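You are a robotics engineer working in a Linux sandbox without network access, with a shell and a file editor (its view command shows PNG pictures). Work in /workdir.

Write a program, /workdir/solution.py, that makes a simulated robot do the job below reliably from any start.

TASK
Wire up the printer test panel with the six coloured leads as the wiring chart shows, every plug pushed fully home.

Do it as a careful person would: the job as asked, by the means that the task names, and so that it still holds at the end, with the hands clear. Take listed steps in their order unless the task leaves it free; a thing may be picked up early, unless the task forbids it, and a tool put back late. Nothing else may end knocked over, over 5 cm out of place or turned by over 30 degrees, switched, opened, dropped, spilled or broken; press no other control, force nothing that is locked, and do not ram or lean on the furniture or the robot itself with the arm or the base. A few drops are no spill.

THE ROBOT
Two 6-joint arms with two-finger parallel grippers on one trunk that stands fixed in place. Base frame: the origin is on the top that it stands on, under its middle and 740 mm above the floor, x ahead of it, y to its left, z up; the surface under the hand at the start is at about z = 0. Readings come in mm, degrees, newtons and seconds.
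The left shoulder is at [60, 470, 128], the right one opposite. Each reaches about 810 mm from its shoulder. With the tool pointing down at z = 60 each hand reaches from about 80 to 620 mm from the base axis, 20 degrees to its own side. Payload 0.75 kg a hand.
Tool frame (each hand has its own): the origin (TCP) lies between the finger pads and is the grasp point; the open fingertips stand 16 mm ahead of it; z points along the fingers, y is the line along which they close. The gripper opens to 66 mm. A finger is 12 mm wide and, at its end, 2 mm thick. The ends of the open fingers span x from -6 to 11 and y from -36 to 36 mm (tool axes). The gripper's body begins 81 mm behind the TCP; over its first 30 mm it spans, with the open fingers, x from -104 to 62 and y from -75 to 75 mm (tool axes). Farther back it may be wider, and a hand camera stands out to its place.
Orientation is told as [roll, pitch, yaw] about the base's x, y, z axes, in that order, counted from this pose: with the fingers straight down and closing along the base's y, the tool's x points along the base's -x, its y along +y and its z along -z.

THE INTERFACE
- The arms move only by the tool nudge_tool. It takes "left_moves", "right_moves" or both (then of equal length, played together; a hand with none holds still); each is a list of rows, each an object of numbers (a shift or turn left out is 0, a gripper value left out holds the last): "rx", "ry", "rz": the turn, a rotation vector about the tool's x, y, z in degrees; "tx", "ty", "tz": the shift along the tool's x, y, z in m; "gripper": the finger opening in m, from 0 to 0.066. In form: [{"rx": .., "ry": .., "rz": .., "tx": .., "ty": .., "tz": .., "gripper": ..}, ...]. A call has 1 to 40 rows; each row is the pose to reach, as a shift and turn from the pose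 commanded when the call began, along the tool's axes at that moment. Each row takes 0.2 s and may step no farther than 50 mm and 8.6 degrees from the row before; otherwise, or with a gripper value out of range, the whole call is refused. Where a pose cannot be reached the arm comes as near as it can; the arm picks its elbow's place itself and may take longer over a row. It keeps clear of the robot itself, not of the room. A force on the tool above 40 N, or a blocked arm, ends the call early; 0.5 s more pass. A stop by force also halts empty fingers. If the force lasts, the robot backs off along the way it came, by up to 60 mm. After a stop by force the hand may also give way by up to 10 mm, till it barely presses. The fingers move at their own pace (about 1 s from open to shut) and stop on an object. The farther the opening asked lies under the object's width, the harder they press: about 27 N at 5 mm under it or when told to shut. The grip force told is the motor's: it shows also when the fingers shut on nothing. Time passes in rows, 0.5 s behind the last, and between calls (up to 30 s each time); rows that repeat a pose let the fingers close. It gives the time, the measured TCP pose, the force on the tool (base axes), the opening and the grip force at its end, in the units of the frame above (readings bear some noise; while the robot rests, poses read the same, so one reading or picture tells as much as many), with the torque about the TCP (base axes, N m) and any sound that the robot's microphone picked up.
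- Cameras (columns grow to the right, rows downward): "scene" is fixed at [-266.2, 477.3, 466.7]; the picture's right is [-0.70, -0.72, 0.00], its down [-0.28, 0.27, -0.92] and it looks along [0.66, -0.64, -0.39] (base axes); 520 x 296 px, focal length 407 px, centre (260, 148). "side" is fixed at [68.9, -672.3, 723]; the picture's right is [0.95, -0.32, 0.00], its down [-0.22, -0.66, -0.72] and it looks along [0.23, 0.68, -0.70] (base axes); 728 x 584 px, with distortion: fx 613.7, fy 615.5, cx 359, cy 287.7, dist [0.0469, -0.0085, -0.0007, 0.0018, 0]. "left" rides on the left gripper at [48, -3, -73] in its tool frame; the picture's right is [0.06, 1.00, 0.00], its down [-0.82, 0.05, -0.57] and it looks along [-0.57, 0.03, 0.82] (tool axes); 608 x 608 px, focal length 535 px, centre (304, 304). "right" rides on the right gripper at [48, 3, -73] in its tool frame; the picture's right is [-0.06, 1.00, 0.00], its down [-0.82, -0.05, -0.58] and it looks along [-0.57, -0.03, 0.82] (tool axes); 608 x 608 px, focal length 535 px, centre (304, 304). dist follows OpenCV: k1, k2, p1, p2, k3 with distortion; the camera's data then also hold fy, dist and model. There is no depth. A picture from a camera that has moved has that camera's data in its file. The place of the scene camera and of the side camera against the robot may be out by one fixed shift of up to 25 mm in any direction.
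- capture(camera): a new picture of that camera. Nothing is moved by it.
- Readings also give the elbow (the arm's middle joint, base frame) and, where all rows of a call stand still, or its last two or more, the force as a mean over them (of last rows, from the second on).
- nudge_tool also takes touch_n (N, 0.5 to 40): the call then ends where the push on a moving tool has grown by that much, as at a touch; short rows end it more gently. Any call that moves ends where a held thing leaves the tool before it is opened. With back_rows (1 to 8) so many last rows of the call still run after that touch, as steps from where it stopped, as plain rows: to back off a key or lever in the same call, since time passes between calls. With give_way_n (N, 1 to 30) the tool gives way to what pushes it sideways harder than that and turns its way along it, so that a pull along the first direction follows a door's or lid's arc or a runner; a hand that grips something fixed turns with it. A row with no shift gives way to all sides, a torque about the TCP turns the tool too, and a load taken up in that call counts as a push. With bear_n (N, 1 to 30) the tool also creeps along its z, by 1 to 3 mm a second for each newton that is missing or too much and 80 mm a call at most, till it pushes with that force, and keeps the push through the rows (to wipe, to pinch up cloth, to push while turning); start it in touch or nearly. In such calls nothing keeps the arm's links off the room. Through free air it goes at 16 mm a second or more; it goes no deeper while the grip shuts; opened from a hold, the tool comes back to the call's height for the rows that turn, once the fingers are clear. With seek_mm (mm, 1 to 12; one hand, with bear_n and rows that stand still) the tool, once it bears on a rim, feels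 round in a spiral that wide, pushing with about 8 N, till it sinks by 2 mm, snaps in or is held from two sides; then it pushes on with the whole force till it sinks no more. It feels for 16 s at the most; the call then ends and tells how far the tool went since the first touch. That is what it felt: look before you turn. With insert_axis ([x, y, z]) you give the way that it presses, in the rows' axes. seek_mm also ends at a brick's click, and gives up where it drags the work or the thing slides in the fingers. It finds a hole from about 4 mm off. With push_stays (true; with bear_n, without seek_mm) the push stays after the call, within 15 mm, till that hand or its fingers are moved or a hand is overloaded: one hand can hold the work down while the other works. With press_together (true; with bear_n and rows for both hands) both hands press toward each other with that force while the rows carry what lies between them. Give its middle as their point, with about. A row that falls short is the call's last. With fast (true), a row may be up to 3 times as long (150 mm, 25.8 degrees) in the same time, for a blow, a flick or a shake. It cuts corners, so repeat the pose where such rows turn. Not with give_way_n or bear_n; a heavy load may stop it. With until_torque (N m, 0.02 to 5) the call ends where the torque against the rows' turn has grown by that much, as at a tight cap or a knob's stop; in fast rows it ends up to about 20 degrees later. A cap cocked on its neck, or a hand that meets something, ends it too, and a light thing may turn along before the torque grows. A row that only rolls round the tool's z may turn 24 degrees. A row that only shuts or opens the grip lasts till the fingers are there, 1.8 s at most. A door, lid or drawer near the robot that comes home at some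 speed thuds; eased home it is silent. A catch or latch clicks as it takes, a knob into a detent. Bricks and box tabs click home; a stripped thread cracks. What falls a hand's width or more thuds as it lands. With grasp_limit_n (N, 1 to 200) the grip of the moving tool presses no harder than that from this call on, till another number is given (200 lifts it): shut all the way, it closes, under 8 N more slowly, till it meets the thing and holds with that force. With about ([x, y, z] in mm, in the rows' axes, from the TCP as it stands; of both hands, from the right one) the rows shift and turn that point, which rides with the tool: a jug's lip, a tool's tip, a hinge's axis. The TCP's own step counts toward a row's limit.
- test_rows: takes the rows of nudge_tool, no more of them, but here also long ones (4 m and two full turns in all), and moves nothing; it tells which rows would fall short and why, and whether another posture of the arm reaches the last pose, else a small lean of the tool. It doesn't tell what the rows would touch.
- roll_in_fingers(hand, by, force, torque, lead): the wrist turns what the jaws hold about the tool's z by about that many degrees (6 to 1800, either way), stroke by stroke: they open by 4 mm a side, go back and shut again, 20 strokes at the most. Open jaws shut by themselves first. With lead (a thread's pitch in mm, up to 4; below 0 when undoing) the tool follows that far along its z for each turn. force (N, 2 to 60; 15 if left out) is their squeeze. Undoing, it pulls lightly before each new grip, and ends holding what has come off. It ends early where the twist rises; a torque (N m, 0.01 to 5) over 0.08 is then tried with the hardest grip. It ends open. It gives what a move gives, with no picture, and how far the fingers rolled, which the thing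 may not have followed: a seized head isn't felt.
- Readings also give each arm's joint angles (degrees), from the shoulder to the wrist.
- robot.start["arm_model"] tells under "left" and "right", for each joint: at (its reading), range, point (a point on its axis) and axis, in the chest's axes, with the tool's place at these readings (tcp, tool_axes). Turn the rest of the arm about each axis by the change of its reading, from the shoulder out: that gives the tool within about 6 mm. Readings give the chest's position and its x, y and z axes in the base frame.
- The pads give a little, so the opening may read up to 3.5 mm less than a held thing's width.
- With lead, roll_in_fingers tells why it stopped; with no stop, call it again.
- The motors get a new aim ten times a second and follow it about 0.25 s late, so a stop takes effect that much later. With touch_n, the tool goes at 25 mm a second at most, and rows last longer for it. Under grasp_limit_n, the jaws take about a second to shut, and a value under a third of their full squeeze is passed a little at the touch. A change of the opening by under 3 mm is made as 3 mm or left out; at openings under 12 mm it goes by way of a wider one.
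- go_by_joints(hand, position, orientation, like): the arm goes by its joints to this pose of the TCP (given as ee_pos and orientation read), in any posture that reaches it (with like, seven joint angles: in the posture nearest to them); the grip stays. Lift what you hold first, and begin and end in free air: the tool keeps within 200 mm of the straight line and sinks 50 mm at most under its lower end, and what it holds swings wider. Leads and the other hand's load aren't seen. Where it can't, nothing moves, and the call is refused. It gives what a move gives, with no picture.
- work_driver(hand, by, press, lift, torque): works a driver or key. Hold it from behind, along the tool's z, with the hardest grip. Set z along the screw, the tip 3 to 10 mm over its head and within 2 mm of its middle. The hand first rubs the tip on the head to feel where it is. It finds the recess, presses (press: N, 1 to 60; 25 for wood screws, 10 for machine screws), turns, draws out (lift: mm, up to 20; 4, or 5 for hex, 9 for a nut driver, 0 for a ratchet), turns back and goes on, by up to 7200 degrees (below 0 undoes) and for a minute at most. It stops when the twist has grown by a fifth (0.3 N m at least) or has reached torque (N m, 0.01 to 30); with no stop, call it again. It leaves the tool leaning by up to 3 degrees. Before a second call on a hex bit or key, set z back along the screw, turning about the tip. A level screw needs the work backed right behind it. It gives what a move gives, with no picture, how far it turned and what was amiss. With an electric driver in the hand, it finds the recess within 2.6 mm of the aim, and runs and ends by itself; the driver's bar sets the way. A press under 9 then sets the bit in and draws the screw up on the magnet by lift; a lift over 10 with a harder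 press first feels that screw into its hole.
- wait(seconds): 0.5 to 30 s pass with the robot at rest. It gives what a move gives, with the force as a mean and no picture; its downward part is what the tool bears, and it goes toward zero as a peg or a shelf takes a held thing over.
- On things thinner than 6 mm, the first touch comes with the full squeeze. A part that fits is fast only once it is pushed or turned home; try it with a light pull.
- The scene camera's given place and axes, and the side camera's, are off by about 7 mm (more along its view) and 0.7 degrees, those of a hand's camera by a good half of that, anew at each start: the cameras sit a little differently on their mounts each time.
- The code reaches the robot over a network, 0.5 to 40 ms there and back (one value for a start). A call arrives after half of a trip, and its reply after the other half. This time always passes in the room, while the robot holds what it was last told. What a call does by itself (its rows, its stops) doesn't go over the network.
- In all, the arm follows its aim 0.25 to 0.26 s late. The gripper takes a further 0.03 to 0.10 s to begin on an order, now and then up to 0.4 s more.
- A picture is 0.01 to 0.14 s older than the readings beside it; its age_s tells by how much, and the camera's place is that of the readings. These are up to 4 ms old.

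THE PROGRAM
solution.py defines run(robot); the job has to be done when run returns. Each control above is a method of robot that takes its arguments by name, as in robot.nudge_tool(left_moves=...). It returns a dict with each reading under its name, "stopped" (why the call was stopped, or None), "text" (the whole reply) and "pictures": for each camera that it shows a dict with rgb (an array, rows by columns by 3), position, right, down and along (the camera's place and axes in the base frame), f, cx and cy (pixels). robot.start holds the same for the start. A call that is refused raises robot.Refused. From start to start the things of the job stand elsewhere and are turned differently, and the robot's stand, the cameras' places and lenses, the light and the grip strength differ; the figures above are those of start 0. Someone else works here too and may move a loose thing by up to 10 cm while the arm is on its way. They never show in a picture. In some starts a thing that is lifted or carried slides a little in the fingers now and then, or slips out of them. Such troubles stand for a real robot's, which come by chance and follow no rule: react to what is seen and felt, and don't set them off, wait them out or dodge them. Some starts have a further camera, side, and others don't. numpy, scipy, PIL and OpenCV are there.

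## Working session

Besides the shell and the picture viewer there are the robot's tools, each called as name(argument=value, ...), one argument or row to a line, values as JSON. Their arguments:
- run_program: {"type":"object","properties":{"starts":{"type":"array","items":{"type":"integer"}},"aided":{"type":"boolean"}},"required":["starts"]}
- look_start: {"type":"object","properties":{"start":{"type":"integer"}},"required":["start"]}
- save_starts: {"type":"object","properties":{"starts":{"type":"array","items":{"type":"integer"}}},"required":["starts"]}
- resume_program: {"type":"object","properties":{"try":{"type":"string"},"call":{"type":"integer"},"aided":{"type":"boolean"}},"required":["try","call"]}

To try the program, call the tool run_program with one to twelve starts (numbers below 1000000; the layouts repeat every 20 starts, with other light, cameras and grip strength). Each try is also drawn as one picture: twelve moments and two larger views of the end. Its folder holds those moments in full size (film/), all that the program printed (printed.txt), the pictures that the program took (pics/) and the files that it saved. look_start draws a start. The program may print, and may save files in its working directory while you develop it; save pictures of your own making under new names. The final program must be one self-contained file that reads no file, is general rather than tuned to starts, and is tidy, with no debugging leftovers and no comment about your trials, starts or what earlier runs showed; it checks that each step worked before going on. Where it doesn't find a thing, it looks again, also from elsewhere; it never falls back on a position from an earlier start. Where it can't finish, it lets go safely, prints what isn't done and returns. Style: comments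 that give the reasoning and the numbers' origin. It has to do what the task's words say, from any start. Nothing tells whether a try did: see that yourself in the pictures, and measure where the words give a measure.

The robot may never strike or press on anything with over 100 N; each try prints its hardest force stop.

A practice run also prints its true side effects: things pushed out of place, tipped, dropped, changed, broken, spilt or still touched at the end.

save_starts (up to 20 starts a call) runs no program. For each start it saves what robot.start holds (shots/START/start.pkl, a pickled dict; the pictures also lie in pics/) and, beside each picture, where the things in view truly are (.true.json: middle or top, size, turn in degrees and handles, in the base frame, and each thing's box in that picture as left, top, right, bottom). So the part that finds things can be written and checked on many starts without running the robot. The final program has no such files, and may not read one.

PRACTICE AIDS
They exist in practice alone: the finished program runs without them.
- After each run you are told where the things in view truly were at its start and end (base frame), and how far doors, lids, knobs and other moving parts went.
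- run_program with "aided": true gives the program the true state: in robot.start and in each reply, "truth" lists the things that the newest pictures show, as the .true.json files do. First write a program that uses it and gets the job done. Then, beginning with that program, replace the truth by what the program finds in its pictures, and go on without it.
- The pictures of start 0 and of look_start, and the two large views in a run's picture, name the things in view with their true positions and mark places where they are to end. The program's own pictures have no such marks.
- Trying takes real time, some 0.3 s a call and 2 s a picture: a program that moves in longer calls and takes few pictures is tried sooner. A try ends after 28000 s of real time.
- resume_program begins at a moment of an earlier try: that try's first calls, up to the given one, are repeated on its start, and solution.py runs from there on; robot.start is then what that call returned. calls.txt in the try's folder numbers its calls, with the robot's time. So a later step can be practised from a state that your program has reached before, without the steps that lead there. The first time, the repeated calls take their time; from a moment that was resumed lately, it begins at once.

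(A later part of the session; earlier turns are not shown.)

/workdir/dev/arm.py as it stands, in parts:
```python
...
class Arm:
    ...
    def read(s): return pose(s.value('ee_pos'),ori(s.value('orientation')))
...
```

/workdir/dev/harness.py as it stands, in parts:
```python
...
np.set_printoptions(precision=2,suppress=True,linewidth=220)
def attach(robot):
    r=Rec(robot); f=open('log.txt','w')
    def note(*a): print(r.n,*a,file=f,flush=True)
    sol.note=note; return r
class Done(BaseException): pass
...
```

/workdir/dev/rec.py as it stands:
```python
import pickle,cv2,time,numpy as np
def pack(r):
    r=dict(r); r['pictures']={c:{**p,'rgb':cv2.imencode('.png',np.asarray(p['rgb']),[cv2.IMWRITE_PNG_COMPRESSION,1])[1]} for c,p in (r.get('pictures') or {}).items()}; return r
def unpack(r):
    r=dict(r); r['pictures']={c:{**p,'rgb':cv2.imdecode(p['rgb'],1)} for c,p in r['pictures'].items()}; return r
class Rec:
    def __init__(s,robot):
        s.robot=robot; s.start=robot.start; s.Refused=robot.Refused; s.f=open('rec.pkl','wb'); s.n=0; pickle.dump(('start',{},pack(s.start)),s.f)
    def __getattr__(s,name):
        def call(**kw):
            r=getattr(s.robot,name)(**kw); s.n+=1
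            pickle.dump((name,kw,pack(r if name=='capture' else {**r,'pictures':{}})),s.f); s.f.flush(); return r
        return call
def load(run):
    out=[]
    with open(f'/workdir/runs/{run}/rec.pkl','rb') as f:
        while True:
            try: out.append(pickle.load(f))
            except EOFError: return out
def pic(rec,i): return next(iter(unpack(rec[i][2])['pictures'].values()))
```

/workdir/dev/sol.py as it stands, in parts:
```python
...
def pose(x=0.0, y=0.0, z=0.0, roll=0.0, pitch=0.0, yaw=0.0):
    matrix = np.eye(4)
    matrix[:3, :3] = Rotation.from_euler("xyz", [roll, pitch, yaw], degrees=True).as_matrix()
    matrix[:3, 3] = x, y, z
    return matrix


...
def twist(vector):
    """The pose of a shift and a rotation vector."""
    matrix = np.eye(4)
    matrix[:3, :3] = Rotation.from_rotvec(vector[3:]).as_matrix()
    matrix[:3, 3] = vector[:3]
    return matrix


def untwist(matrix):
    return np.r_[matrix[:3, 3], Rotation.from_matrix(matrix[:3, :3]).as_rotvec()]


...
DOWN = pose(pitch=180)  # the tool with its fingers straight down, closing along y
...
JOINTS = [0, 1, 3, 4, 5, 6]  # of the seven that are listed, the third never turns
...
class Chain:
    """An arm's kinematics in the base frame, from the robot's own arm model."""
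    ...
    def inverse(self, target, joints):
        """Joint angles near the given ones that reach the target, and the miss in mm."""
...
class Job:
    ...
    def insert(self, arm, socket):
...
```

```bash
cd /workdir; du -sh runs/009_start4; grep -nE "SETBACK" runs/009_start4/log.txt | head -24 | cut -c1-200; echo; grep -vE "  (held|sight|near|ease|mount|search)" runs/009_start4/log.txt | awk '$1<200' | cut -c1-190
```

```text
1.4G	runs/009_start4
261:311 SETBACK device Z the left arm was stopped: stopped in row 3 (left hand): the arm was blocked; the commanded pose is now the measured one
275:331 SETBACK control box FAN the white plug is not well in the fingers
287:345 SETBACK control box FAN the white plug is not well in the fingers
299:359 SETBACK control box FAN the white plug is not well in the fingers
311:372 SETBACK control box FAN the white plug is not well in the fingers
323:385 SETBACK device FAN the white plug is not well in the fingers
335:399 SETBACK device FAN the white plug is not well in the fingers
347:413 SETBACK device FAN the white plug is not well in the fingers
359:426 SETBACK device FAN the white plug is not well in the fingers
373:443 SETBACK control box STOP the orange plug is not well in the fingers
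385:457 SETBACK control box STOP the orange plug is not well in the fingers
397:471 SETBACK control box STOP the orange plug is not well in the fingers
409:484 SETBACK control box STOP the orange plug is not well in the fingers
494:573 SETBACK control box E the plug does not enter
579:668 SETBACK control box E the plug does not enter
596:689 SETBACK control box E the yellow plug cannot be brought to its socket
620:709 SETBACK control box E the yellow plug is not well in the fingers
632:722 SETBACK device STOP the orange plug is not well in the fingers
644:736 SETBACK device STOP the orange plug is not well in the fingers
656:750 SETBACK device STOP the orange plug is not well in the fingers
668:763 SETBACK device STOP the orange plug is not well in the fingers
680:776 SETBACK device E the yellow plug is not well in the fingers
692:791 SETBACK device E the right arm was stopped: stopped in row 5 (right hand): the held thing left the tool; the commanded pose is now the measured one
702:803 SETBACK device E the right arm was stopped: stopped in row 7 (right hand): the force on the tool passed its limit at 44 N (the readings are from after the stop); the commanded pose is now the 

18 [386.6 -91.5  12.   -0.   -0.   -1.2] [-0.38 -0.19  0.07  4.42  2.98  1.06]
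20 [386.7 -88.8  12.   -0.   -0.   -0.9] [-0.38 -0.52  0.42  4.39  3.02  1.4 ]
22 [387.5 -88.9  12.    0.   -0.   -0.9] [-0.37 -0.44  0.34  4.28  3.    1.41]
25 [407.1 -77.4  12.   -0.   -0.    1.1] [ 0.19 -0.29  0.31 -0.2  -0.97 -0.51]
27 [407.  -76.1  12.    0.    0.    1.1] [ 1.01 -0.27  0.52 -0.45 -1.27  0.45]
29 [407.6 -74.6  12.1   0.    0.    1.2] [ 1.2  -0.    0.33 -0.53 -1.26  0.54]
34 PLUG control box Y green [-62.4  33.    4.8   0.3  -3.2  -0.2] 2
34   entry [((0, 30), 0.0), ((-4, 30), 0.008), ((4, 30), 0.008)] 0.0
36   close 65 [-62.3  33.3   3.6  -0.   -1.3   0. ] 89 1.0 tool [-29.1  -0.5  66.2]
38   close 13 [-62.5  33.3   4.3   0.1   0.1   0.1] 135 1.0 tool [ 2.2 -1.7 12.8]
39   down [ 0.9  0.7 -0.2 -0.1 -0.3  0.2]
48 BRACE [-110.  250.] [-110.2  251.5    0.5] [-1.8  2.8 12.4]
49   brace [-110.3  250.7    0.4] [ 6.7  0.1 18. ]
51 LINE [-25.5  -1.3  10.4] fix [-1.   0.2  0.3 -0.   0.2  0.1]
53 LINE [-11.8   1.3   1.5] fix [-0.6 -0.1  0.2 -0.1  0.2  0.2]
58   touch [1.  3.4 0.4] [-2.6 -0.5  1.5]
60   touch [ 2.  -0.3 -0.9] [ 0.6  7.4 -1.7]
62   push 7 2.0 [ 2.3 -0.4 -0.9] [-9.1 -2.3  0.4] [ 6.9  1.  18. ] [-107.2  254.8   15.8]
64   push 12 3.6 [ 4.2  0.1 -0.9] [-12.9  -2.    1.3] [ 7.5  1.9 18.2] [-107.2  254.8   15.8]
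66   push 17 7.2 [ 7.9  0.3 -0.6] [-16.8   2.5   1.8] [ 7.7  1.3 18.8] [-107.3  254.7   15.5]
72 SEATED control box Y 7.2 85 1.0 98.0
74 PLUG device Y green [-46.5 102.6   4.8   2.9  -2.6   4.2] 1
74   entry [((0, 30), 0.0), ((-4, 30), 0.008), ((4, 30), 0.008)] 0.0
77   close 65 [-45.2 103.    4.   -0.1  -0.5   4. ] 83 1.0 tool [-33.7   0.9  65.3]
79   close 13 [-45.3 102.7   4.4   0.2   0.5   4.1] 116 0.97 tool [-0.7 -1.1 11.8]
80   down [ 0.4 -0.   0.9  0.   0.1  0.1]
89 BRACE [-110.   40.] [-109.3   37.9   -0.2] [ 0.2 -2.5 11.4]
90   brace [-109.5   37.8   -0.2] [ 7.7  1.5 16.8]
92 LINE [-25.    0.7  11.2] fix [-0.5  0.2  0.5  0.  -0.3  0.2]
94 LINE [-14.   -0.7  -0.2] fix [ 0.2  0.4  0.4 -0.  -0.4 -0. ]
99   touch [ 0.6 -0.6  0. ] [-3.7  2.5  0.8]
101   touch [ 0.5 -0.3  0.1] [-9.   2.9  4.2]
103   touch [ 0.5 -0.3  0.1] [-9.   2.5  2.7]
105   touch [ 0.9 -0.2  0.1] [-5.4 -1.9  6.5]
107   push 7 1.6 [1.9 0.8 0.3] [-7.3 -1.1 -2. ] [ 8.4 -0.7 18.5] [-107.3   33.9   15.3]
109   push 12 3.1 [3.6 1.3 0. ] [-14.6   0.9   0.8] [ 8.1  0.4 17.5] [-107.3   33.9   15.3]
111   push 17 6.0 [6.6 1.5 0.4] [-14.7  -2.2   0.3] [ 7.1 -0.7 18.2] [-107.4   33.9   15.3]
113   push 21 7.1 [8.  2.5 0. ] [-21.9   0.2   1.8] [ 7.9  0.2 18.1] [-107.4   33.9   15.3]
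119 SEATED device Y 7.6 83 1.0 164.0
125 PLUG control box X red [-62.  157.    4.9  -0.6  -1.3  -0. ] 2
125   entry [((0, 30), 0.0), ((-4, 30), 0.008), ((4, 30), 0.008)] 0.0
127   close 65 [-60.4 157.6   3.7  -0.1  -0.8  -0.2] 82 1.0 tool [-30.7  -1.5  66.7]
129   close 13 [-60.8 157.5   4.3   0.2   0.7   0. ] 119 1.0 tool [-0.4 -0.4 12. ]
130   down [ 1.5  0.2  1.5 -0.   0.  -0.2]
139 BRACE [-110. -126.] [-110.7 -127.4   -0.3] [-0.3 -0.4  3.5]
140   brace [-112.2 -127.3   -0.4] [ 5.7 -0.7 14.6]
142 LINE [-26.5  -0.8  12.2] fix [ 0.5 -0.2  0.6  0.1 -0.3  0.1]
144 LINE [-15.   -1.3  -1.6] fix [ 0.2  0.1  0.5 -0.1 -0.3  0. ]
151   touch [ 1.   0.7 -0.2] [-2.8  3.6 -0.9]
153   push 7 2.3 [ 2.6  2.1 -0.1] [-7.9  2.9 -1.5] [ 4.9 -2.4 16.8] [-109.  -131.2   14.9]
155   push 12 5.1 [5.6 1.9 0.2] [-11.7   0.7  -1.6] [ 6.3 -0.8 17. ] [-109.  -131.2   14.9]
157   push 17 7.2 [8.  2.7 0.4] [-18.6   1.4   1.3] [ 6.8 -1.8 15.8] [-109.  -131.2   14.9]
163 SEATED control box X 7.2 81 1.0 146.0
165 PLUG control box Z blue [-61.9 281.1   5.    0.1  -0.9  -0.2] 2
165   entry [((0, 30), 0.0), ((-4, 30), 0.008), ((4, 30), 0.008)] 0.0
167 FERRY [-150.   26.    5.    0.    0.    0.]
169   close 65 [-60.9 282.    3.6   0.2  -0.8  -0.1] 82 1.0 tool [-31.9  -2.1  67.1]
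171   close 13 [-60.7 281.7   4.7   0.1   0.6   0. ] 120 1.0 tool [ 0.3  0.9 12.2]
172   down [-0.9  1.4 -1.5  0.4  0.4  0.2]
186 PLUG control box Z blue [-148.2   27.1    4.8    2.4   -0.6  -15.2] 2
186   entry [((0, 30), 0.0), ((-4, 30), 0.008), ((4, 30), 0.008)] 0.0
188   close 65 [-147.8   26.8    4.5    0.1    0.3  -15.4] 91 1.0 tool [-28.6   1.5  66.1]
190   close 13 [-148.1   26.7    4.3   -0.2    1.6  -15.5] 132 1.0 tool [ 1.5  0.  14.3]
191   down [ 0.4 -0.6  0.1 -0.1 -0.2 -0.3]
```

```bash
cd /workdir; rm -rf runs/009_start4/pics; awk '$1>=232 && $1<346' runs/009_start4/log.txt | grep -vE "  (near|ease)" | cut -c1-190; grep -o "was stopped: .*" runs/009_start4/log.txt | sed 's/row [0-9]*/row N/; s/[0-9]* N /X N /' | sort | uniq -c; ls -la --time-style=full-iso runs/009_start4 | head
```

```text
233   down [ 0.5  0.7 -0.2  0.2  0.1  0.1]
235   held [-0.6  0.5  0.1  0.1  1.1  1. ] 104 0.85 14.8
237   held [-0.6  0.6  0.1  0.3  1.2  1.2] 103 0.85 14.8
240   sight right 216 0.99 surprise 1.2
242 BRACE [-134.  104.] [-134.   102.7    0.1] [-0.2 -1.2 10.2]
243   brace [-134.1  102.6    0.1] [ 8.1 -1.2 20.3]
245   held [-0.3  0.6 -0.1 -0.3  0.9  1. ] 118 0.97 14.8
245   sight left 102 1.0 surprise 1.2
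245 LINE [-26.4  -0.1  10.7] fix [ 0.5  0.5  0.5 -0.  -0.3  0. ]
247   held [-0.3  0.5 -0.2 -0.3  1.   0.8] 119 0.98 14.8
247   sight left 129 1.0 surprise 1.1
247 LINE [-14.1  -0.6  -0.2] fix [ 0.5  0.4  0.6 -0.1 -0.2 -0.2]
254   held [ 0.4  0.7 -1.   0.   2.2  0.6] 93 0.91 14.8
254   touch [ 1.2  0.2 -0.3] [-2.3  2.1  2.9]
256   held [ 0.5  0.8 -1.2  0.8  1.9  1.4] 87 0.86 14.8
256   push 7 2.5 [ 2.9  1.2 -0.4] [-6.6 -2.9  4.9] [ 7.7 -0.1 19.2] [-130.9   98.    15.5]
258   held [ 0.2  0.6 -0.8 -0.1  2.1  0.7] 100 0.97 14.8
258   push 12 3.7 [4.2 0.9 0. ] [-11.4  -1.1   2.3] [ 8.  -0.9 20.7] [-130.9   98.    15.5]
260   held [ 0.2  0.8 -0.9  0.8  2.4  1.6] 92 0.9 14.8
260   push 17 5.6 [ 6.1  1.8 -0.2] [-13.7  -2.9  -0.5] [ 7.9 -0.2 20.2] [-130.9   98.    15.5]
262   held [ 0.3  0.7 -1.   0.2  2.4  0.9] 97 0.94 14.8
262   push 21 7.1 [ 7.9  1.7 -0.2] [-19.4  -4.7   1.4] [ 7.  -0.1 19.6] [-130.9   98.    15.5]
268   sight left 97 0.68 surprise 1.2
268 SEATED device X 7.6 81 1.0 237.0
270   sight left 96 0.98 surprise 0.5
272   sight left 120 0.83 surprise 0.9
272 PLUG device Z blue [-164.3  197.7    5.     0.2   -0.5   88.3] 1
272   entry [((0, 30), 0.0), ((-4, 30), 0.008), ((4, 30), 0.008)] 0.0
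274   sight left 0 0.0 surprise 0.0
274   close 65 [-164.   197.3    3.8   -0.2   -0.1   88.2] 84 1.0 tool [-29.9   0.4  65. ]
276   sight left 0 0.0 surprise 0.0
276   close 13 [-163.8  197.5    4.3   -0.2    1.1   88.3] 114 0.99 tool [-2.2 -1.1 12.5]
277   down [ 1.  -0.9 -1.2 -0.1  0.1  0.3]
279   held [-1.3  0.4  2.   0.6  1.4  1. ] 104 0.84 14.8
281   held [-1.3  0.4  2.   0.2  1.6  0.9] 108 0.87 14.8
284   sight right 266 1.0 surprise 0.6
286 BRACE [-98. -62.] [-98.6 -63.2   0. ] [-1.  -1.4  9.3]
287   brace [-98.7 -63.4   0. ] [ 7.3 -0.6 17.7]
289   held [-1.2  0.4  1.9 -0.1  1.3  1. ] 119 0.96 14.8
289   sight left 110 1.0 surprise 1.5
289 LINE [-25.4   0.7  11.9] fix [ 0.2  0.3  0.3  0.  -0.7  0.1]
291   held [-1.3  0.4  1.9 -0.2  1.3  0.8] 118 0.95 14.8
291   sight left 104 1.0 surprise 1.8
291 LINE [-15.8  -0.8   0.8] fix [ 1.   0.6 -0.1 -0.2 -0.5  0.1]
296   held [-1.2  0.5  1.8 -0.   0.5  0.9] 101 0.95 14.8
296   touch [ 0.4 -1.7  0.5] [-4.8  4.4  2. ]
298   held [-1.1  0.5  1.8 -0.   0.4  0.9] 103 0.97 14.8
298   touch [ 0.3 -1.4  0.6] [-3.1 -2.9  2.4]
300   held [-1.1  0.5  1.8  0.   0.3  0.9] 103 0.97 14.8
300   touch [ 0.2 -1.1  0.7] [-3.7 -4.7  1. ]
302   held [-0.9  0.6  1.7  0.8  0.2  1.4] 101 0.95 14.8
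302   touch [ 0.8 -0.6  0.5] [-4.4 -5.3  6. ]
304   held [-1.   0.5  1.7  0.2  0.2  1. ] 105 0.99 14.8
304   push 7 0.8 [ 1.2 -0.3  0.6] [-11.    1.2   2. ] [ 6.9  0.4 18. ] [-95.7 -67.8  15.5]
306   held [-1.   0.5  1.7  0.1  0.3  1. ] 106 1.0 14.8
306   push 12 1.9 [2.5 0.5 0.4] [-14.4  -0.3   1.7] [ 6.4  0.9 17.4] [-95.7 -67.7  15.5]
308   held [-1.   0.6  1.7  1.   0.3  1.7] 104 0.98 14.8
308   push 17 5.4 [6.1 1.4 0.8] [-16.8  -0.3   2.9] [ 7.2  0.  17.6] [-95.7 -67.7  15.5]
310   held [-1.   0.6  1.7  0.9  0.4  1.7] 102 0.96 14.8
310   push 21 5.8 [6.8 1.6 0.7] [-22.3   1.    4.4] [ 6.8  0.2 17.5] [-95.7 -67.7  15.5]
311 SETBACK device Z the left arm was stopped: stopped in row 3 (left hand): the arm was blocked; the commanded pose is now the measured one
318   sight left 126 0.98 surprise 0.6
321   sight left 118 0.91 surprise 1.0
321 SEATED device Z 7.5 82 1.0 217.0
324   sight right 220 1.0 surprise 1.2
324 PLUG control box FAN white [-62.2 -33.1   5.4   0.1  -1.4   0.1] 2
324   entry [((0, 30), 0.0), ((-4, 30), 0.008), ((4, 30), 0.008)] 0.0
326   sight right 220 1.0 surprise 0.6
326   close 65 [-62.9 -33.2   5.4  -0.5  -0.6  -0.2] 47 1.0 tool [-15.2  -5.7  84.8]
328   sight right 173 0.99 surprise 1.1
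328   close 13 [-63.  -33.2   4.8  -0.6  -0.6  -0.1] 91 1.0 tool [15.1 -6.3 30.4]
329   down [13.8 -6.8 15.9  1.6 -1.  -2.4]
331   held [-12.   -0.  -14.9  -2.4  23.4   0.4] 23 0.21 0.0
331 SETBACK control box FAN the white plug is not well in the fingers
335   sight left 128 0.98 surprise 0.6
337   sight right 236 1.0 surprise 1.1
337 PLUG control box FAN white [-62.2 -33.    5.1  -0.8  -1.   -0. ] 2
337   entry [((0, 30), 0.0), ((-4, 30), 0.008), ((4, 30), 0.008)] 0.0
339   sight right 198 1.0 surprise 0.7
339   close 65 [-63.  -33.4   5.3  -0.7  -0.7  -0.1] 62 1.0 tool [-20.4  -4.3  83.1]
341   sight right 179 1.0 surprise 1.2
341   close 13 [-63.1 -33.2   4.5  -0.1  -0.6  -0.2] 105 1.0 tool [ 8.2 -6.  31. ]
343   down [13.1 -5.5 17.5  1.5 -0.8 -1.7]
345   held [-11.5   3.5 -16.3  -1.6   1.2   1.7] 145 1.0 0.0
345 SETBACK control box FAN the white plug is not well in the fingers
      1 was stopped: stopped in rowX N (left hand): the arm was blocked; the commanded pose is now the measured one
      3 was stopped: stopped in rowX N (right hand): the force on the tool passed its limit at 40 N (the readings are from after the stop); the commanded pose is now the measured one
      2 was stopped: stopped in rowX N (right hand): the force on the tool passed its limit at 41 N (the readings are from after the stop); the commanded pose is now the measured one
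      2 was stopped: stopped in rowX N (right hand): the force on the tool passed its limit at 42 N (the readings are from after the stop); the commanded pose is now the measured one
      2 was stopped: stopped in rowX N (right hand): the force on the tool passed its limit at 43 N (the readings are from after the stop); the commanded pose is now the measured one
      2 was stopped: stopped in rowX N (right hand): the force on the tool passed its limit at 44 N (the readings are from after the stop); the commanded pose is now the measured one
      2 was stopped: stopped in rowX N (right hand): the force on the tool passed its limit at 45 N (the readings are from after the stop); the commanded pose is now the measured one
      6 was stopped: stopped in rowX N (right hand): the force on the tool passed its limit at 46 N (the readings are from after the stop); the commanded pose is now the measured one
      2 was stopped: stopped in rowX N (right hand): the force on the tool passed its limit at 48 N (the readings are from after the stop); the commanded pose is now the measured one
      1 was stopped: stopped in rowX N (right hand): the force on the tool passed its limit at 49 N (the readings are from after the stop); the commanded pose is now the measured one
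      1 was stopped: stopped in rowX N (right hand): the force on the tool passed its limit at 51 N (the readings are from after the stop); the commanded pose is now the measured one
      1 was stopped: stopped in rowX N (right hand): the force on the tool passed its limit at 52 N (the readings are from after the stop); the commanded pose is now the measured one
      1 was stopped: stopped in rowX N (right hand): the force on the tool passed its limit at 54 N (the readings are from after the stop); the commanded pose is now the measured one
      2 was stopped: stopped in rowX N (right hand): the force on the tool passed its limit at 55 N (the readings are from after the stop); the commanded pose is now the measured one
      1 was stopped: stopped in rowX N (right hand): the force on the tool passed its limit at 56 N (the readings are from after the stop); the commanded pose is now the measured one
      1 was stopped: stopped in rowX N (right hand): the force on the tool passed its limit at 59 N (the readings are from after the stop); the commanded pose is now the measured one
      1 was stopped: stopped in rowX N (right hand): the force on the tool passed its limit at 61 N (the readings are from after the stop); the commanded pose is now the measured one
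      1 was stopped: stopped in rowX N (right hand): the held thing left the tool; the commanded pose is now the measured one
total 725624
drwxr-xr-x  3 agent agent      4096 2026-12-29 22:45:04.245062617 +0000 .
drwxr-xr-x 11 agent agent      4096 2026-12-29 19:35:42.296583389 +0000 ..
-rw-r--r--  1 agent agent     83551 1970-01-01 00:00:00.000000000 +0000 calls.txt
drwxr-xr-x  2 agent agent      4096 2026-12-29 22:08:12.360969324 +0000 film
-rw-r--r--  1 agent agent   1547649 1970-01-01 00:00:00.000000000 +0000 film.png
-rw-r--r--  1 agent agent    166995 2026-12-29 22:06:46.648965708 +0000 log.txt
-rw-r--r--  1 agent agent     12764 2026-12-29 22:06:49.904965846 +0000 printed.txt
-rw-r--r--  1 agent agent 741194507 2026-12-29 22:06:49.904352194 +0000 rec.pkl
-rw-r--r--  1 agent agent       117 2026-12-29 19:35:42.301718874 +0000 solution.py
```

```bash
cd /workdir/dev; cat > /workdir/tmp/m.py <<'E'
import sys; sys.path.insert(0,'/workdir/dev')
import sol,pickle,numpy as np; from sol import *
np.set_printoptions(precision=1,suppress=True,linewidth=220)
def recs(run,n):
    with open(f'/workdir/runs/{run}/rec.pkl','rb') as f:
        for i in range(n+1):
            try: yield pickle.load(f)
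            except EOFError: return
def rp(r,s): return pose(*r[s+'_ee_pos'],*r[s+'_orientation'])@DOWN
for run,n in (('009_start4',330),('008_start4',340),('006_start11',400)):
  print(run)
  for i,(name,kw,r) in enumerate(recs(run,n)):
    if i==0: aim={s:rp(r,s) for s in('left','right')}; ch={s:Chain(r['arm_model'][s],np.array(r['chest position'])) for s in aim}; continue
    if name=='go_by_joints': print(i,'GO',kw['hand'],np.array(kw['position']),np.array(r[kw['hand']+'_ee_pos']),r['stopped'],r['text'][:200]); aim[kw['hand']]=pose(*kw['position'],*kw['orientation'])@DOWN
    if name!='nudge_tool': continue
    for s in aim:
        if s+'_moves' in kw:
            w=kw[s+'_moves'][-1]; aim[s]=aim[s]@twist(np.r_[[1000*w.get(k,0) for k in('tx','ty','tz')],np.radians([w.get(k,0) for k in('rx','ry','rz')])])
            m=rp(r,s); d=untwist(inv(m)@aim[s]); q=np.radians(r[s+'_joint angles'])[JOINTS]; dq=np.degrees(ch[s].inverse(aim[s],q)[0]-q)
            if norm(d[:3])>19 or r['stopped'] or (run[:3]=='009' and i>307): print(i,s,len(kw[s+'_moves']),'off %.1f mm %.1f deg'%(norm(d[:3]),np.degrees(norm(d[3:]))),aim[s][:3,3]-m[:3,3],dq,np.array(r[s+'_ft_force']),'other',np.array(r[('left' if s=='right' else 'right')+'_ft_force']),r['stopped'])
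            if r['stopped']: print(r['text']); aim[s]=m
E
python3 /workdir/tmp/m.py | cut -c1-260; grep BRACE ../runs/009_start4/log.txt | sed -n 6,16p
```

```text
009_start4
49 left 3 off 32.3 mm 5.2 deg [-24.   5. -21.] [ 2.2  2.1  1.5 -0.   1.2  0.2] [ 6.7  0.1 18. ] other [-1.6 -2.8 -0.6] None
61 right 4 off 27.8 mm 2.5 deg [ 23.8 -14.2   2.2] [-2.8  0.1 -0.3 -0.5 -0.5 -0. ] [-9.1 -2.3  0.4] other [ 6.9  1.  18. ] None
63 right 3 off 44.9 mm 3.7 deg [ 37.  -25.1   4.2] [-4.4 -0.  -0.4 -1.4 -0.2 -0.3] [-12.9  -2.    1.3] other [ 7.5  1.9 18.2] None
65 right 3 off 63.0 mm 5.2 deg [ 50.5 -37.1   6.4] [-5.9 -0.3 -0.1 -2.6 -0.5 -0.2] [-16.8   2.5   1.8] other [ 7.7  1.3 18.8] None
90 right 3 off 41.9 mm 5.2 deg [-32.4  -2.5 -26.6] [ 2.8  1.9  2.1  0.7  0.4 -0.2] [ 7.7  1.5 16.8] other [ 1.5 -2.5 -1. ] None
106 left 3 off 19.4 mm 1.9 deg [16.8  9.3  2.3] [-2.2  0.5 -1.1 -0.9  0.2 -0.1] [-7.3 -1.1 -2. ] other [ 8.4 -0.7 18.5] None
108 left 3 off 29.0 mm 3.0 deg [24.1 15.5  4.2] [-3.3  0.5 -1.  -1.7 -0.1  0.4] [-14.6   0.9   0.8] other [ 8.1  0.4 17.5] None
110 left 3 off 38.6 mm 3.6 deg [31.6 21.3  5.8] [-4.5  0.4 -1.3 -1.7 -0.2 -0.2] [-14.7  -2.2   0.3] other [ 7.1 -0.7 18.2] None
112 left 3 off 47.0 mm 4.5 deg [38.1 26.6  7.1] [-5.4  0.5 -1.5 -2.6 -0.3  0.3] [-21.9   0.2   1.8] other [ 7.9  0.2 18.1] None
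140 right 3 off 25.0 mm 4.3 deg [-17.4  -6.  -16.9] [ 1.   1.7  1.5 -0.2  0.8 -0.4] [ 5.7 -0.7 14.6] other [-1.6  3.1 -0.2] None
152 left 3 off 32.6 mm 3.0 deg [29.2 13.8  4.1] [-2.9  0.3 -0.9 -1.2 -0.2  0.2] [-7.9  2.9 -1.5] other [ 4.9 -2.4 16.8] None
154 left 4 off 52.6 mm 4.5 deg [45.1 26.4  5.6] [-4.7  0.2 -0.8 -1.8 -0.2  0.1] [-11.7   0.7  -1.6] other [ 6.3 -0.8 17. ] None
156 left 3 off 74.0 mm 6.2 deg [62.6 38.7  7.2] [-6.6  0.3 -1.  -2.6 -0.3  0.1] [-18.6   1.4   1.3] other [ 6.8 -1.8 15.8] None
201 left 3 off 33.2 mm 4.8 deg [-24.5   5.3 -21.7] [ 2.4  1.9  1.8 -0.2  0.5  0.7] [ 6.9  0.9 13.9] other [-2.2 -1.5 -1. ] None
211 right 3 off 23.9 mm 2.2 deg [ 20.7 -11.8   1.8] [-2.5  0.1 -0.4 -0.6 -0.7  0. ] [-7.3 -0.3  2.5] other [ 8.2 -0.3 16.6] None
213 right 3 off 41.0 mm 3.5 deg [ 34.1 -22.5   3.2] [-4.2  0.1 -0.3 -1.4 -0.8 -0.1] [-13.5  -1.8   1.9] other [ 7.9 -0.2 17.8] None
215 right 3 off 56.3 mm 4.9 deg [ 46.2 -31.6   6.2] [-5.6  0.1 -0.6 -2.5 -0.7  0.2] [-16.3  -0.7  -0.4] other [ 8.2  0.  17.7] None
217 right 3 off 69.6 mm 6.0 deg [ 55.6 -41.2   7.5] [-6.9 -0.  -0.6 -2.8 -0.7  0.1] [-23.5  -2.2   0.3] other [ 8.   0.9 17.2] None
243 right 3 off 44.9 mm 5.4 deg [-33.7  -4.3 -29.4] [ 2.8  2.   2.1  1.2  0.5 -0.2] [ 8.1 -1.2 20.3] other [ 1.2 -1.7 -1.5] None
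257 left 3 off 20.3 mm 2.2 deg [16.8 11.2  2.1] [-2.5  0.7 -1.  -1.7 -0.4  0.7] [-11.4  -1.1   2.3] other [ 8.  -0.9 20.7] None
259 left 3 off 27.3 mm 2.8 deg [22.1 15.4  4.1] [-3.4  0.7 -1.4 -1.8 -0.1  0. ] [-13.7  -2.9  -0.5] other [ 7.9 -0.2 20.2] None
261 left 4 off 33.2 mm 3.6 deg [25.9 20.   5.2] [-4.   0.9 -1.8 -2.5  0.4  0.6] [-19.4  -4.7   1.4] other [ 7.  -0.1 19.6] None
287 right 3 off 31.2 mm 4.7 deg [-21.4  -5.8 -22. ] [ 1.5  2.   1.8  0.2  0.7 -0. ] [ 7.3 -0.6 17.7] other [ 1.2 -2.3 -1.5] None
299 left 6 off 20.6 mm 1.8 deg [15.4 13.1  4.1] [-2.1 -0.5  0.1 -0.7  0.2 -0. ] [-3.7 -4.7  1. ] other [ 7.5  0.7 17.3] None
301 left 7 off 22.9 mm 2.6 deg [13.9 16.5 -7.8] [-2.1  0.8  0.2 -0.5  0.5 -0.1] [-4.4 -5.3  6. ] other [ 7.8  0.3 17.9] None
303 left 3 off 25.3 mm 2.4 deg [21.6 13.1 -0.5] [-2.6  0.7 -0.7 -1.   0.   0.2] [-11.    1.2   2. ] other [ 6.9  0.4 18. ] None
305 left 3 off 39.8 mm 3.4 deg [33.3 21.8  1.6] [-4.1  0.6 -0.8 -1.9 -0.3  0.1] [-14.4  -0.3   1.7] other [ 6.4  0.9 17.4] None
307 left 3 off 52.5 mm 4.6 deg [43.2 29.6  3.1] [-5.5  0.6 -1.  -2.1 -0.2 -0.2] [-16.8  -0.3   2.9] other [ 7.2  0.  17.6] None
309 left 3 off 67.4 mm 6.1 deg [55.  38.8  4.5] [-6.9  0.7 -1.3 -2.9 -0.3  0.2] [-22.3   1.    4.4] other [ 6.8  0.2 17.5] None
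311 left 4 off 75.7 mm 7.0 deg [60.7 44.8  6.1] [-7.8  0.5 -1.  -3.5 -0.4  0.6] [0.  0.1 2.6] other [0.3 1.7 2.3] stopped in row 3 (left hand): the arm was blocked; the commanded pose is now the measured one
time_s: 357.9
left_ee_pos: [385.0, 76.4, 49.8]
left_orientation: [0.1, -30.0, -6.4]
left_ft_force: [0.0, 0.1, 2.6]
left_moment: [-0.03, -0.02, 0.04]
left_grip_width: 14.8
left_finger_force: 31.8
left_joint angles: [59.5, 25.8, 0.0, 94.1, -33.6, 46.3, 73.7]
left_elbow: [154.0, 311.1, 371.9]
right_ee_pos: [315.3, -149.2, 28.2]
right_orientation: [15.0, 0.9, 0.6]
right_ft_force: [0.3, 1.7, 2.3]
right_moment: [0.11, 0.01, 0.0]
right_grip_width: 0.0
right_finger_force: 24.8
right_joint angles: [46.1, 14.9, 0.0, 112.4, 16.2, 43.7, 34.7]
right_elbow: [153.0, -372.9, 403.0]
left joints allow a turn about the tool's z of: [250.0, -100.0]
chest position: [0.1, 0.2, 128.0]
chest axes: [[1.0, 0.0, 0.0001], [0.0, 1.0, 0.0], [-0.0001, 0.0, 1.0]]
stops so far: 1
stopped in row 3 (left hand): the arm was blocked; the commanded pose is now the measured one
312 left 1 off 1.5 mm 0.2 deg [ 1.  -0.2  1.1] [-0.1  0.  -0.2  0.1 -0.1 -0.1] [-0.9 -1.1  3.4] other [-0.6  0.8  0.5] None
313 left 1 off 1.8 mm 0.4 deg [0.8 0.3 1.5] [-0.1  0.  -0.4  0.3  0.4 -0.1] [ 0.8 -1.9  0.1] other [-0.4 -0.3 -0.4] None
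314 left 7 off 12.0 mm 1.4 deg [-0.5 -7.2  9.5] [ 0.5 -0.4 -1.2  0.1  0.3  0.3] [ 0.9  1.  -2.3] other [0.4 0.2 0. ] None
315 GO left [376.5  80.5  89.7] [374.7  80.5  85.7] None time_s: 362.5
left_ee_pos: [374.7, 80.5, 85.7]
left_orientation: [0.5, -30.1, -6.6]
left_ft_force: [0.5, -0.4, 2.1]
left_moment: [0.04, 0.03, 0.01]
left_grip_width: 23.8
left_finger_force: 0.0
left_jo
316 right 9 off 17.9 mm 3.7 deg [-11.3   0.3 -13.9] [ 1.1  1.7  0.1 -0.3  1.7  0.5] [ 0.4  0.4 -1.6] other [0.6 0.1 0.4] None
317 left 11 off 4.3 mm 1.1 deg [0.2 1.4 4. ] [-0.5 -0.8  0.1  0.5 -0.1 -0.5] [ 1.9 -0.5  0.6] other [-0.3 -0.6 -1.3] None
319 right 10 off 7.3 mm 4.3 deg [-2.   3.6 -6.1] [ 2.6  2.3 -1.2 -2.3  1.8  1.8] [-0.6  0.5 -0.8] other [ 1.7 -1.9  0.4] None
320 left 10 off 12.6 mm 1.8 deg [ 1.5 -6.8 10.6] [ 0.4 -0.4 -1.1 -0.5  0.1  0.4] [-1.1  2.9  0.1] other [ 0.8  0.6 -1.3] None
322 left 11 off 5.8 mm 0.7 deg [-0.1 -0.1  5.8] [-0.2 -0.6 -0.5  0.3  0.4  0. ] [ 2.  -1.2  1.5] other [ 0.3  1.1 -1.5] None
323 right 10 off 25.9 mm 4.6 deg [-12.7   6.7 -21.5] [ 1.6  2.9  0.3  0.8  0.9 -0.3] [-2.  -3.3 -1.3] other [ 0.  -1.2 -0.1] None
325 right 8 off 34.9 mm 5.2 deg [-18.8  -0.3 -29.4] [ 1.7  2.5  1.6  1.6  0.1 -1.2] [0.8 0.1 1.7] other [ 1.1 -1.4  0.4] None
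327 right 10 off 34.3 mm 5.1 deg [-19.   -4.3 -28.2] [ 1.3  2.3  1.6  2.1  0.3 -1.5] [-0.9 -1.2  1.1] other [ 0.3 -1.1 -0.2] None
329 right 11 off 36.1 mm 5.2 deg [-22.9  -1.7 -27.8] [ 1.9  2.2  1.9  1.7 -0.2 -1.6] [-0.5 -0.9  0.4] other [ 0.8 -1.   0.2] None
330 right 1 off 36.2 mm 5.2 deg [-22.6  -3.  -28.1] [ 1.7  2.2  1.9  2.  -0.  -1.7] [0.4 0.4 1. ] other [-0.2 -0.2 -0.2] None
008_start4
56 right 3 off 29.1 mm 2.5 deg [ 25.1 -14.5   3. ] [-2.8 -0.1 -0.2 -1.1 -0.6  0. ] [-10.4  -3.9   1.1] other [ 0.  -0.2  0.8] None
58 right 3 off 45.8 mm 4.0 deg [ 38.4 -24.5   5.1] [-4.4  0.  -0.5 -1.6 -0.5  0. ] [-12.6  -0.1  -1.3] other [-0.5  0.   0.4] None
60 right 3 off 64.3 mm 5.6 deg [ 52.4 -36.6   7.3] [-6.1  0.1 -0.8 -2.4 -0.2 -0. ] [-17.5  -1.1  -2. ] other [ 0.   0.1 -0.2] None
92 left 3 off 27.1 mm 2.7 deg [22.8 14.2  3.4] [-3.1  0.4 -0.9 -1.6 -0.4  0.4] [-15.7   1.6   2.9] other [ 0.6  1.  -0.1] None
94 left 3 off 36.6 mm 3.5 deg [29.9 20.6  5. ] [-4.2  0.5 -1.1 -2.3 -0.2  0.2] [-17.5  -0.7   1.4] other [ 1.1  0.1 -0.2] None
126 left 3 off 32.4 mm 2.6 deg [28.5 15.2  3.1] [-2.9  0.2 -0.6 -1.3 -0.2 -0.1] [-8.1  0.5  0.8] other [ 0.9  0.  -1.1] None
128 left 4 off 50.7 mm 4.4 deg [42.7 27.   4.5] [-4.5  0.  -0.4 -2.  -0.2  0.2] [-11.8   0.2  -1.4] other [0.4 0.1 0.3] None
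130 left 3 off 68.5 mm 5.9 deg [57.9 36.2  6.1] [-6.1  0.2 -0.7 -2.6 -0.5  0.3] [-17.9   2.7   1. ] other [0.3 0.8 0.5] None
180 right 3 off 27.4 mm 2.6 deg [ 20.6 -14.4  11. ] [-2.5 -1.2  0.3 -1.2 -0.4  0.2] [-4.3  4.6 -1.1] other [-0.1 -0.7  0.2] None
182 right 3 off 41.5 mm 3.6 deg [ 34.9 -21.8   5.5] [-4.1  0.1 -0.6 -1.9 -0.5  0.1] [-14.9  -3.5   0.3] other [ 0.6 -1.   0. ] None
184 right 3 off 56.2 mm 4.9 deg [ 45.6 -31.8   7.6] [-5.5  0.  -0.8 -2.4 -0.2 -0. ] [-15.5   0.9  -1.8] other [1.4 0.5 0.7] None
186 right 3 off 68.8 mm 5.9 deg [ 54.9 -40.5   9.2] [-6.8 -0.  -0.8 -2.8 -0.3 -0.2] [-20.2   1.1  -1.9] other [ 0.3 -1.3 -1.2] None
218 left 3 off 20.1 mm 2.0 deg [17.1  9.7  4.3] [-2.5  0.5 -1.2 -1.  -0.2 -0.2] [-12.8  -0.2   1.1] other [ 0.5  0.8 -0.7] None
220 left 3 off 27.0 mm 2.9 deg [21.5 15.2  5.9] [-3.3  0.4 -1.4 -1.5 -0.   0.2] [-13.5  -2.1  -1.7] other [ 0.2  0.  -0.4] None
222 left 3 off 30.8 mm 3.4 deg [23.2 18.8  7.3] [-3.8  0.3 -1.5 -1.5  0.4 -0.1] [-13.4  -4.   -4.1] other [ 0.5  0.8 -0.1] None
254 left 5 off 19.3 mm 1.7 deg [14.5 10.7  6.9] [-2.  -0.9  0.3 -0.5 -0.5 -0.2] [-3.7 -3.1  0.4] other [ 0.3  0.  -0.3] None
258 left 4 off 25.2 mm 2.3 deg [22.5 11.1  2. ] [-2.7  0.5 -0.8 -1.1 -0.4  0.1] [-11.7   4.8   3.5] other [-0.1  0.4 -0.2] None
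260 left 4 off 38.4 mm 3.4 deg [33.1 19.2  3.4] [-4.   0.5 -1.  -1.6 -0.4 -0. ] [-14.2   3.    1.6] other [ 0.6 -0.4 -0.1] None
262 left 4 off 51.6 mm 4.4 deg [42.8 28.4  5.2] [-5.3  0.4 -1.3 -1.8 -0.  -0.5] [-17.6   0.    1.1] other [ 0.  -0.4  0.1] None
290 right 3 off 20.0 mm 1.9 deg [ 16.3 -11.3   2.5] [-2.3  0.1 -0.4 -1.  -0.2  0.1] [-7.2 -1.2 -1.2] other [ 0.9 -0.5 -0.5] None
292 right 3 off 32.2 mm 3.0 deg [ 25.3 -19.3   4.9] [-3.4 -0.1 -0.4 -1.9 -0.2  0.2] [-12.1   0.3  -0.5] other [ 0.1 -0.5  0.3] None
294 right 3 off 43.8 mm 4.0 deg [ 33.7 -27.1   6.9] [-4.7 -0.  -0.9 -2.2  0.2 -0.2] [-12.4   2.4  -3.4] other [ 0.4 -0.7  0.3] None
329 right 3 off 24.2 mm 2.7 deg [19.7 -9.1 10.7] [-2.6  0.1 -1.9 -1.6 -0.7 -0.3] [-17.    1.9   0.2] other [0.3 0.2 0.3] None
331 right 3 off 23.8 mm 2.8 deg [ 18.  -10.2  11.8] [-2.5 -0.3 -1.7 -1.7 -0.3  0.1] [-14.8   0.7  -3.6] other [ 0.2 -1.   0.3] None
006_start11
51 left 5 off 25.2 mm 2.5 deg [23.1  9.1  4.2] [-2.6  0.1 -0.8 -1.2 -0.3  0.3] [-13.2   3.5   0.9] other [ 0.8  1.5 -1.2] None
53 left 5 off 40.2 mm 3.7 deg [35.  18.8  6.1] [-4.3 -0.1 -0.7 -1.5 -0.3 -0.1] [-11.6   1.   -0.3] other [0.4 1.1 0.5] None
55 left 3 off 56.1 mm 5.1 deg [47.5 28.7  8.5] [-5.9 -0.2 -0.8 -2.1 -0.2  0. ] [-20.9  -0.2   2.1] other [0.4 1.4 0. ] None
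115 left 5 off 34.9 mm 3.2 deg [28.2 17.5 10.8] [-3.8 -1.1  0.1 -1.7 -0.4  0.1] [-9.6 -4.5 -3. ] other [0.3 0.  0.5] None
117 left 3 off 49.0 mm 4.7 deg [39.3 26.3 12.9] [-5.3 -1.1 -0.4 -2.  -0.  -0. ] [-15.1  -5.   -3.6] other [-0.1 -0.9 -0.2] None
228 right 4 off 19.7 mm 1.7 deg [ 16.  -10.6  -4.5] [-1.9  0.4  0.4 -0.7 -0.6  0.3] [-5.7  1.8  5.1] other [-0.4  0.7  0.7] None
230 right 5 off 28.0 mm 2.5 deg [ 26.1 -10.1   0.4] [-2.8  0.7 -1.  -1.3 -0.3  0.1] [-10.   -4.4   2.1] other [0.2 0.3 0. ] None
232 right 5 off 45.6 mm 4.0 deg [ 39.6 -22.5   2. ] [-4.6  0.4 -0.7 -1.5 -0.1 -0.3] [-12.8  -0.8  -1.8] other [ 0.5  0.9 -0.2] None
234 right 3 off 63.1 mm 5.8 deg [ 52.5 -33.2  11.5] [-5.8 -0.9  0.1 -3.3 -0.2  0.7] [-16.8   5.7   1.4] other [-0.8  0.9 -0.4] None
280 right 5 off 22.8 mm 1.8 deg [20.9 -9.   2.1] [-3.1  0.9 -1.2 -1.8 -0.8 -0.4] [-18.7  -3.6   6.9] other [-0.1  0.9  0. ] None
282 right 4 off 30.1 mm 3.1 deg [ 26.6 -13.5   4.2] [-3.9  0.9 -1.5 -2.5 -0.7  0.2] [-23.5  -2.8   3.9] other [ 0.3 -0.1 -0.5] None
284 right 4 off 34.0 mm 3.6 deg [ 25.7 -22.2   2.1] [-4.6  0.6 -0.7 -3.  -0.2  0.5] [-22.7   2.8   5.2] other [ 0.  -0.2  0. ] None
310 right 4 off 19.3 mm 2.2 deg [15.1 -3.2 11.6] [-1.7 -1.  -0.5 -0.6 -0.6 -0. ] [-4.5  0.3 -3.1] other [ 0.  -0.6  0.7] None
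312 right 5 off 24.8 mm 2.0 deg [23.5 -8.   1.5] [-2.6  0.6 -0.9 -1.1 -0.6 -0.3] [-12.6  -7.2   2.3] other [-0.8  1.1  1.2] None
314 right 5 off 43.2 mm 4.0 deg [ 38.6 -19.3   2.7] [-4.6  0.6 -1.  -1.8 -0.4  0.1] [-17.7  -6.4   2.7] other [-0.1  0.8  0.1] None
316 right 4 off 58.5 mm 5.0 deg [ 50.6 -28.9   4.8] [-6.1  0.4 -1.  -2.5 -0.5 -0.2] [-19.9  -3.    1.4] other [-0.8  0.   0.2] None
342 right 4 off 20.7 mm 1.8 deg [19.1 -7.9 -1.3] [-2.1  0.6 -0.8 -0.5 -0.  -0. ] [-7.5 -4.6  2.4] other [ 0.2 -0.1  0.1] None
344 right 5 off 28.2 mm 2.2 deg [ 25.  -12.6  -3.2] [-2.5  0.5  0.3 -1.7 -1.   0.3] [-10.1  -3.3   4.2] other [-0.4  0.7 -0.2] None
346 right 5 off 51.0 mm 4.1 deg [ 43.7 -26.3  -1. ] [-4.8  0.3  0.2 -1.9 -0.5 -0.1] [-13.6  -2.3   2.1] other [ 0.   0.  -0.3] None
348 right 3 off 71.3 mm 6.5 deg [ 61.9 -35.    5.1] [-6.7  0.3 -0.7 -2.6 -0.4  0.6] [-21.4  -2.8   1.2] other [ 0.2  0.7 -0.4] None
380 right 4 off 21.9 mm 2.4 deg [19.3 -8.1  6.5] [-2.6  0.9 -1.9 -2.1  0.1  0.6] [-22.3   0.    5.4] other [-0.5 -1.7  0.2] None
382 right 4 off 23.7 mm 2.9 deg [19.7 -9.8  8.6] [-2.8  0.5 -1.9 -2.4  0.2  0.8] [-16.8   3.6  -2.2] other [0.8 0.3 0.2] None
286 BRACE [-98. -62.] [-98.6 -63.2   0. ] [-1.  -1.4  9.3]
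504 BRACE [-128.  210.] [-126.6  210.1   -0.3] [-0.6  1.7  8. ]
599 BRACE [-128.  210.] [-127.7  212.2   -0.2] [-0.7  1.7 10.9]
849 BRACE [-110.    0.] [-109.3   -0.8   -0.2] [-0.7  1.1  8.6]
1009 BRACE [-110.    0.] [-109.4    2.3   -0.1] [-0.2  0.2 11.3]
1150 BRACE [-110.    0.] [-110.3    1.1    0.3] [ 0.4  0.9 11.4]
1279 BRACE [-110.    0.] [-109.3    1.8    0.1] [-1.2  1.5  6.8]
1396 BRACE [-116.   26.] [-115.8   26.1    0. ] [-0.7  0.9 10.3]
1474 BRACE [-150.  146.] [-148.9  146.7   -0.3] [-0.7  3.8 12.1]
1574 BRACE [-150.  148.] [-149.   149.5   -0.6] [-2.6  4.4 12.7]
1705 BRACE [-146.  176.] [-146.4  177.5   -0.4] [-2.1  3.2 10. ]
```

```bash
cd /workdir; sed -n 150,160p runs/009_start4/calls.txt | cut -c1-200; python3 - <<'E'
p='/workdir/dev/harness.py'; s=open(p).read()
s=s.replace("""    def note(*a): print(r.n,*a,file=f,flush=True)
""","""    count=[0]
    def note(*a):
        print(r.n,*a,file=f,flush=True); count[0]+=a[0]=='SETBACK'
        if count[0]>setbacks or r.n>calls: raise Done()
""").replace("def attach(robot):","def attach(robot,setbacks=5,calls=900):")
open(p,'w').write(s)
E
cat > dev/wrapper.py <<'E'
import sys; sys.path.insert(0,'/workdir/dev')
import harness, sol
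def run(robot):
    try: sol.run(harness.attach(robot))
    except harness.Done: print('CUT OFF by the harness')
E
cat > solution.py <<'E'
import sys; sys.path.insert(0,'/workdir/dev')
import sol, numpy as np
from sol import *
np.set_printoptions(precision=1,suppress=True,linewidth=200)
def run(robot):
    r=robot.start
    def rp(r,s='left'): return pose(*r[s+'_ee_pos'],*r[s+'_orientation'])@DOWN
    def say(t,r): print(t,r['time_s'],np.array(r['left_ee_pos']),np.array(r['left_orientation']),'F',np.array(r['left_ft_force']),np.array(r['left_moment'])*10,'R',np.array(r['right_ft_force']),r['stopped'],'|',r['text'].split('\n')[-1][:200])
    say('start',r)
    axis=(rp(r)[:3,:3].T@[1,0,0]).tolist()
    for n in (22,26,30):
        r=robot.nudge_tool(left_moves=[{}]*8,bear_n=n,insert_axis=axis,push_stays=True); say(f'bear {n}',r)
    r=robot.wait(seconds=1); say('wait',r)
    r=robot.nudge_tool(left_moves=[{}]*3); say('still',r)
    r=robot.nudge_tool(left_moves=[{}]*20,bear_n=25,insert_axis=axis); say('bear 25 no stay',r)
    r=robot.wait(seconds=1); say('wait',r)
    r=robot.nudge_tool(left_moves=[{}]*3); say('still',r)
E
```

```text
150 170.2 s nudge_tool
151 170.3 s capture
152 171.4 s nudge_tool
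153 171.5 s capture
154 172.8 s nudge_tool
155 172.9 s capture
156 174.1 s nudge_tool
157 174.1 s capture
158 175.2 s nudge_tool
159 176.1 s nudge_tool
160 178.0 s nudge_tool
```

resume_program(
  try="009_start4",
  call=157,
)

```text
start 4: the program ran to its end; ended at 190 s after 8 calls; force stops 0; side effects: wr red lead b is still touched; picture: runs/010_start4/film.png
truly, at the start (base frame, mm): red lead middle [266.0, 107.0, 15.0]; red lead plug middle [351.0, 135.0, 17.0], turned -90.0 degrees; red lead plug middle [351.0, 77.0, 17.0], turned -90.0 degrees; green lead middle [266.0, -18.0, 15.0]; green lead plug middle [351.0, 11.0, 17.0], turned -90.0 degrees; green lead plug middle [350.0, -47.0, 17.0], turned -90.0 degrees; blue lead middle [265.0, 230.0, 15.0]; blue lead plug middle [351.0, 259.0, 17.0], turned -90.0 degrees; blue lead plug middle [351.0, 201.0, 17.0], turned -90.0 degrees; yellow lead middle [266.0, -390.0, 15.0]; yellow lead plug middle [350.0, -361.0, 17.0], turned -90.0 degrees; yellow lead plug middle [350.0, -419.0, 17.0], turned -90.0 degrees; white lead middle [266.0, -142.0, 15.0]; white lead plug middle [350.0, -113.0, 17.0], turned -90.0 degrees; white lead plug middle [350.0, -171.0, 17.0], turned -90.0 degrees; orange lead middle [266.0, -266.0, 15.0]
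truly, at the end (base frame, mm): red lead middle [372.0, 30.0, 18.0]; red lead plug middle [433.0, 115.0, 17.0], turned -60.0 degrees; red lead plug middle [467.0, -20.0, 32.0], turned -95.0 degrees; green lead middle [405.0, 54.0, 25.0]; green lead plug middle [484.0, 149.0, 32.0], turned -94.0 degrees; green lead plug middle [464.0, -54.0, 32.0], turned -97.0 degrees; blue lead middle [350.0, 219.0, 15.0]; blue lead plug middle [437.0, 239.0, 17.0], turned -96.0 degrees; blue lead plug middle [432.0, 182.0, 17.0], turned -95.0 degrees; yellow lead middle [291.0, -398.0, 15.0]; yellow lead plug middle [378.0, -377.0, 17.0], turned -96.0 degrees; yellow lead plug middle [372.0, -435.0, 17.0], turned -96.0 degrees; white lead middle [316.0, -151.0, 15.0]; white lead plug middle [403.0, -131.0, 17.0], turned -96.0 degrees; white lead plug middle [397.0, -189.0, 17.0], turned -96.0 degrees; orange lead middle [303.0, -275.0, 15.0]
start 174.1 [384.6 -10.5  53.2] [ -0.8 -30.5  -5.2] F [-18.3   1.    0.3] [-0.3  2.7  0.8] R [ 5.6 -0.1 16.9] None | taken
bear 22 176.2 [385.6 -10.4  53.1] [  0.1 -29.8  -5.7] F [-26.    8.9   4.7] [1.2 2.1 1.4] R [ 6.4 -0.1 16.7] None | chest axes: [[1.0, 0.0, 0.0002], [0.0, 1.0, -0.0001], [-0.0002, 0.0001, 1.0]]
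bear 26 177.6 [385.6 -12.4  52.7] [  0.2 -29.8  -5.9] F [ 1.6 -3.3  3.5] [0.7 0.4 0.5] R [ 0.2 -0.1  1.2] stopped in row 5 (left hand): the arm was blocked; the commanded pose is now the measured one | stopped in row 5 (left hand): the arm was blocked; the commanded pose is now the measured one
bear 30 179.8 [404.8 -17.5  52.7] [  1.2 -28.3  -7.5] F [-16.6  16.2   6.5] [1.2 1.3 0.6] R [-0.3 -0.1  0. ] None | stops so far: 1
wait 181.3 [412.4 -20.1  52.7] [  1.4 -27.7  -7.9] F [-23.8  21.5   9.5] [2.  1.8 1.9] R [0.1 0.8 1.2] None | stops so far: 1
still 182.4 [412.5 -20.1  52.7] [  1.4 -27.7  -7.9] F [-24.4  20.8   9.6] [2.2 0.8 1.7] R [0.5 0.5 0.2] None | stops so far: 1
bear 25 no stay 186.9 [453.9 -33.   53.1] [  0.8 -27.7  -9.1] F [-23.2  18.9   8.4] [1.8 2.3 0.1] R [-0.5  0.  -0.4] None | stops so far: 1
wait 188.4 [454.  -33.   53.1] [  0.8 -27.6  -9. ] F [-23.9  17.7   7.2] [ 1.7  2.6 -0.1] R [ 0.  -0.1 -0.9] None | stops so far: 1
still 189.6 [454.  -33.   53.1] [  0.8 -27.6  -9. ] F [-24.   17.2   8.2] [ 2.1  2.4 -0.5] R [ 0.1  0.4 -0.2] None | stops so far: 1
```

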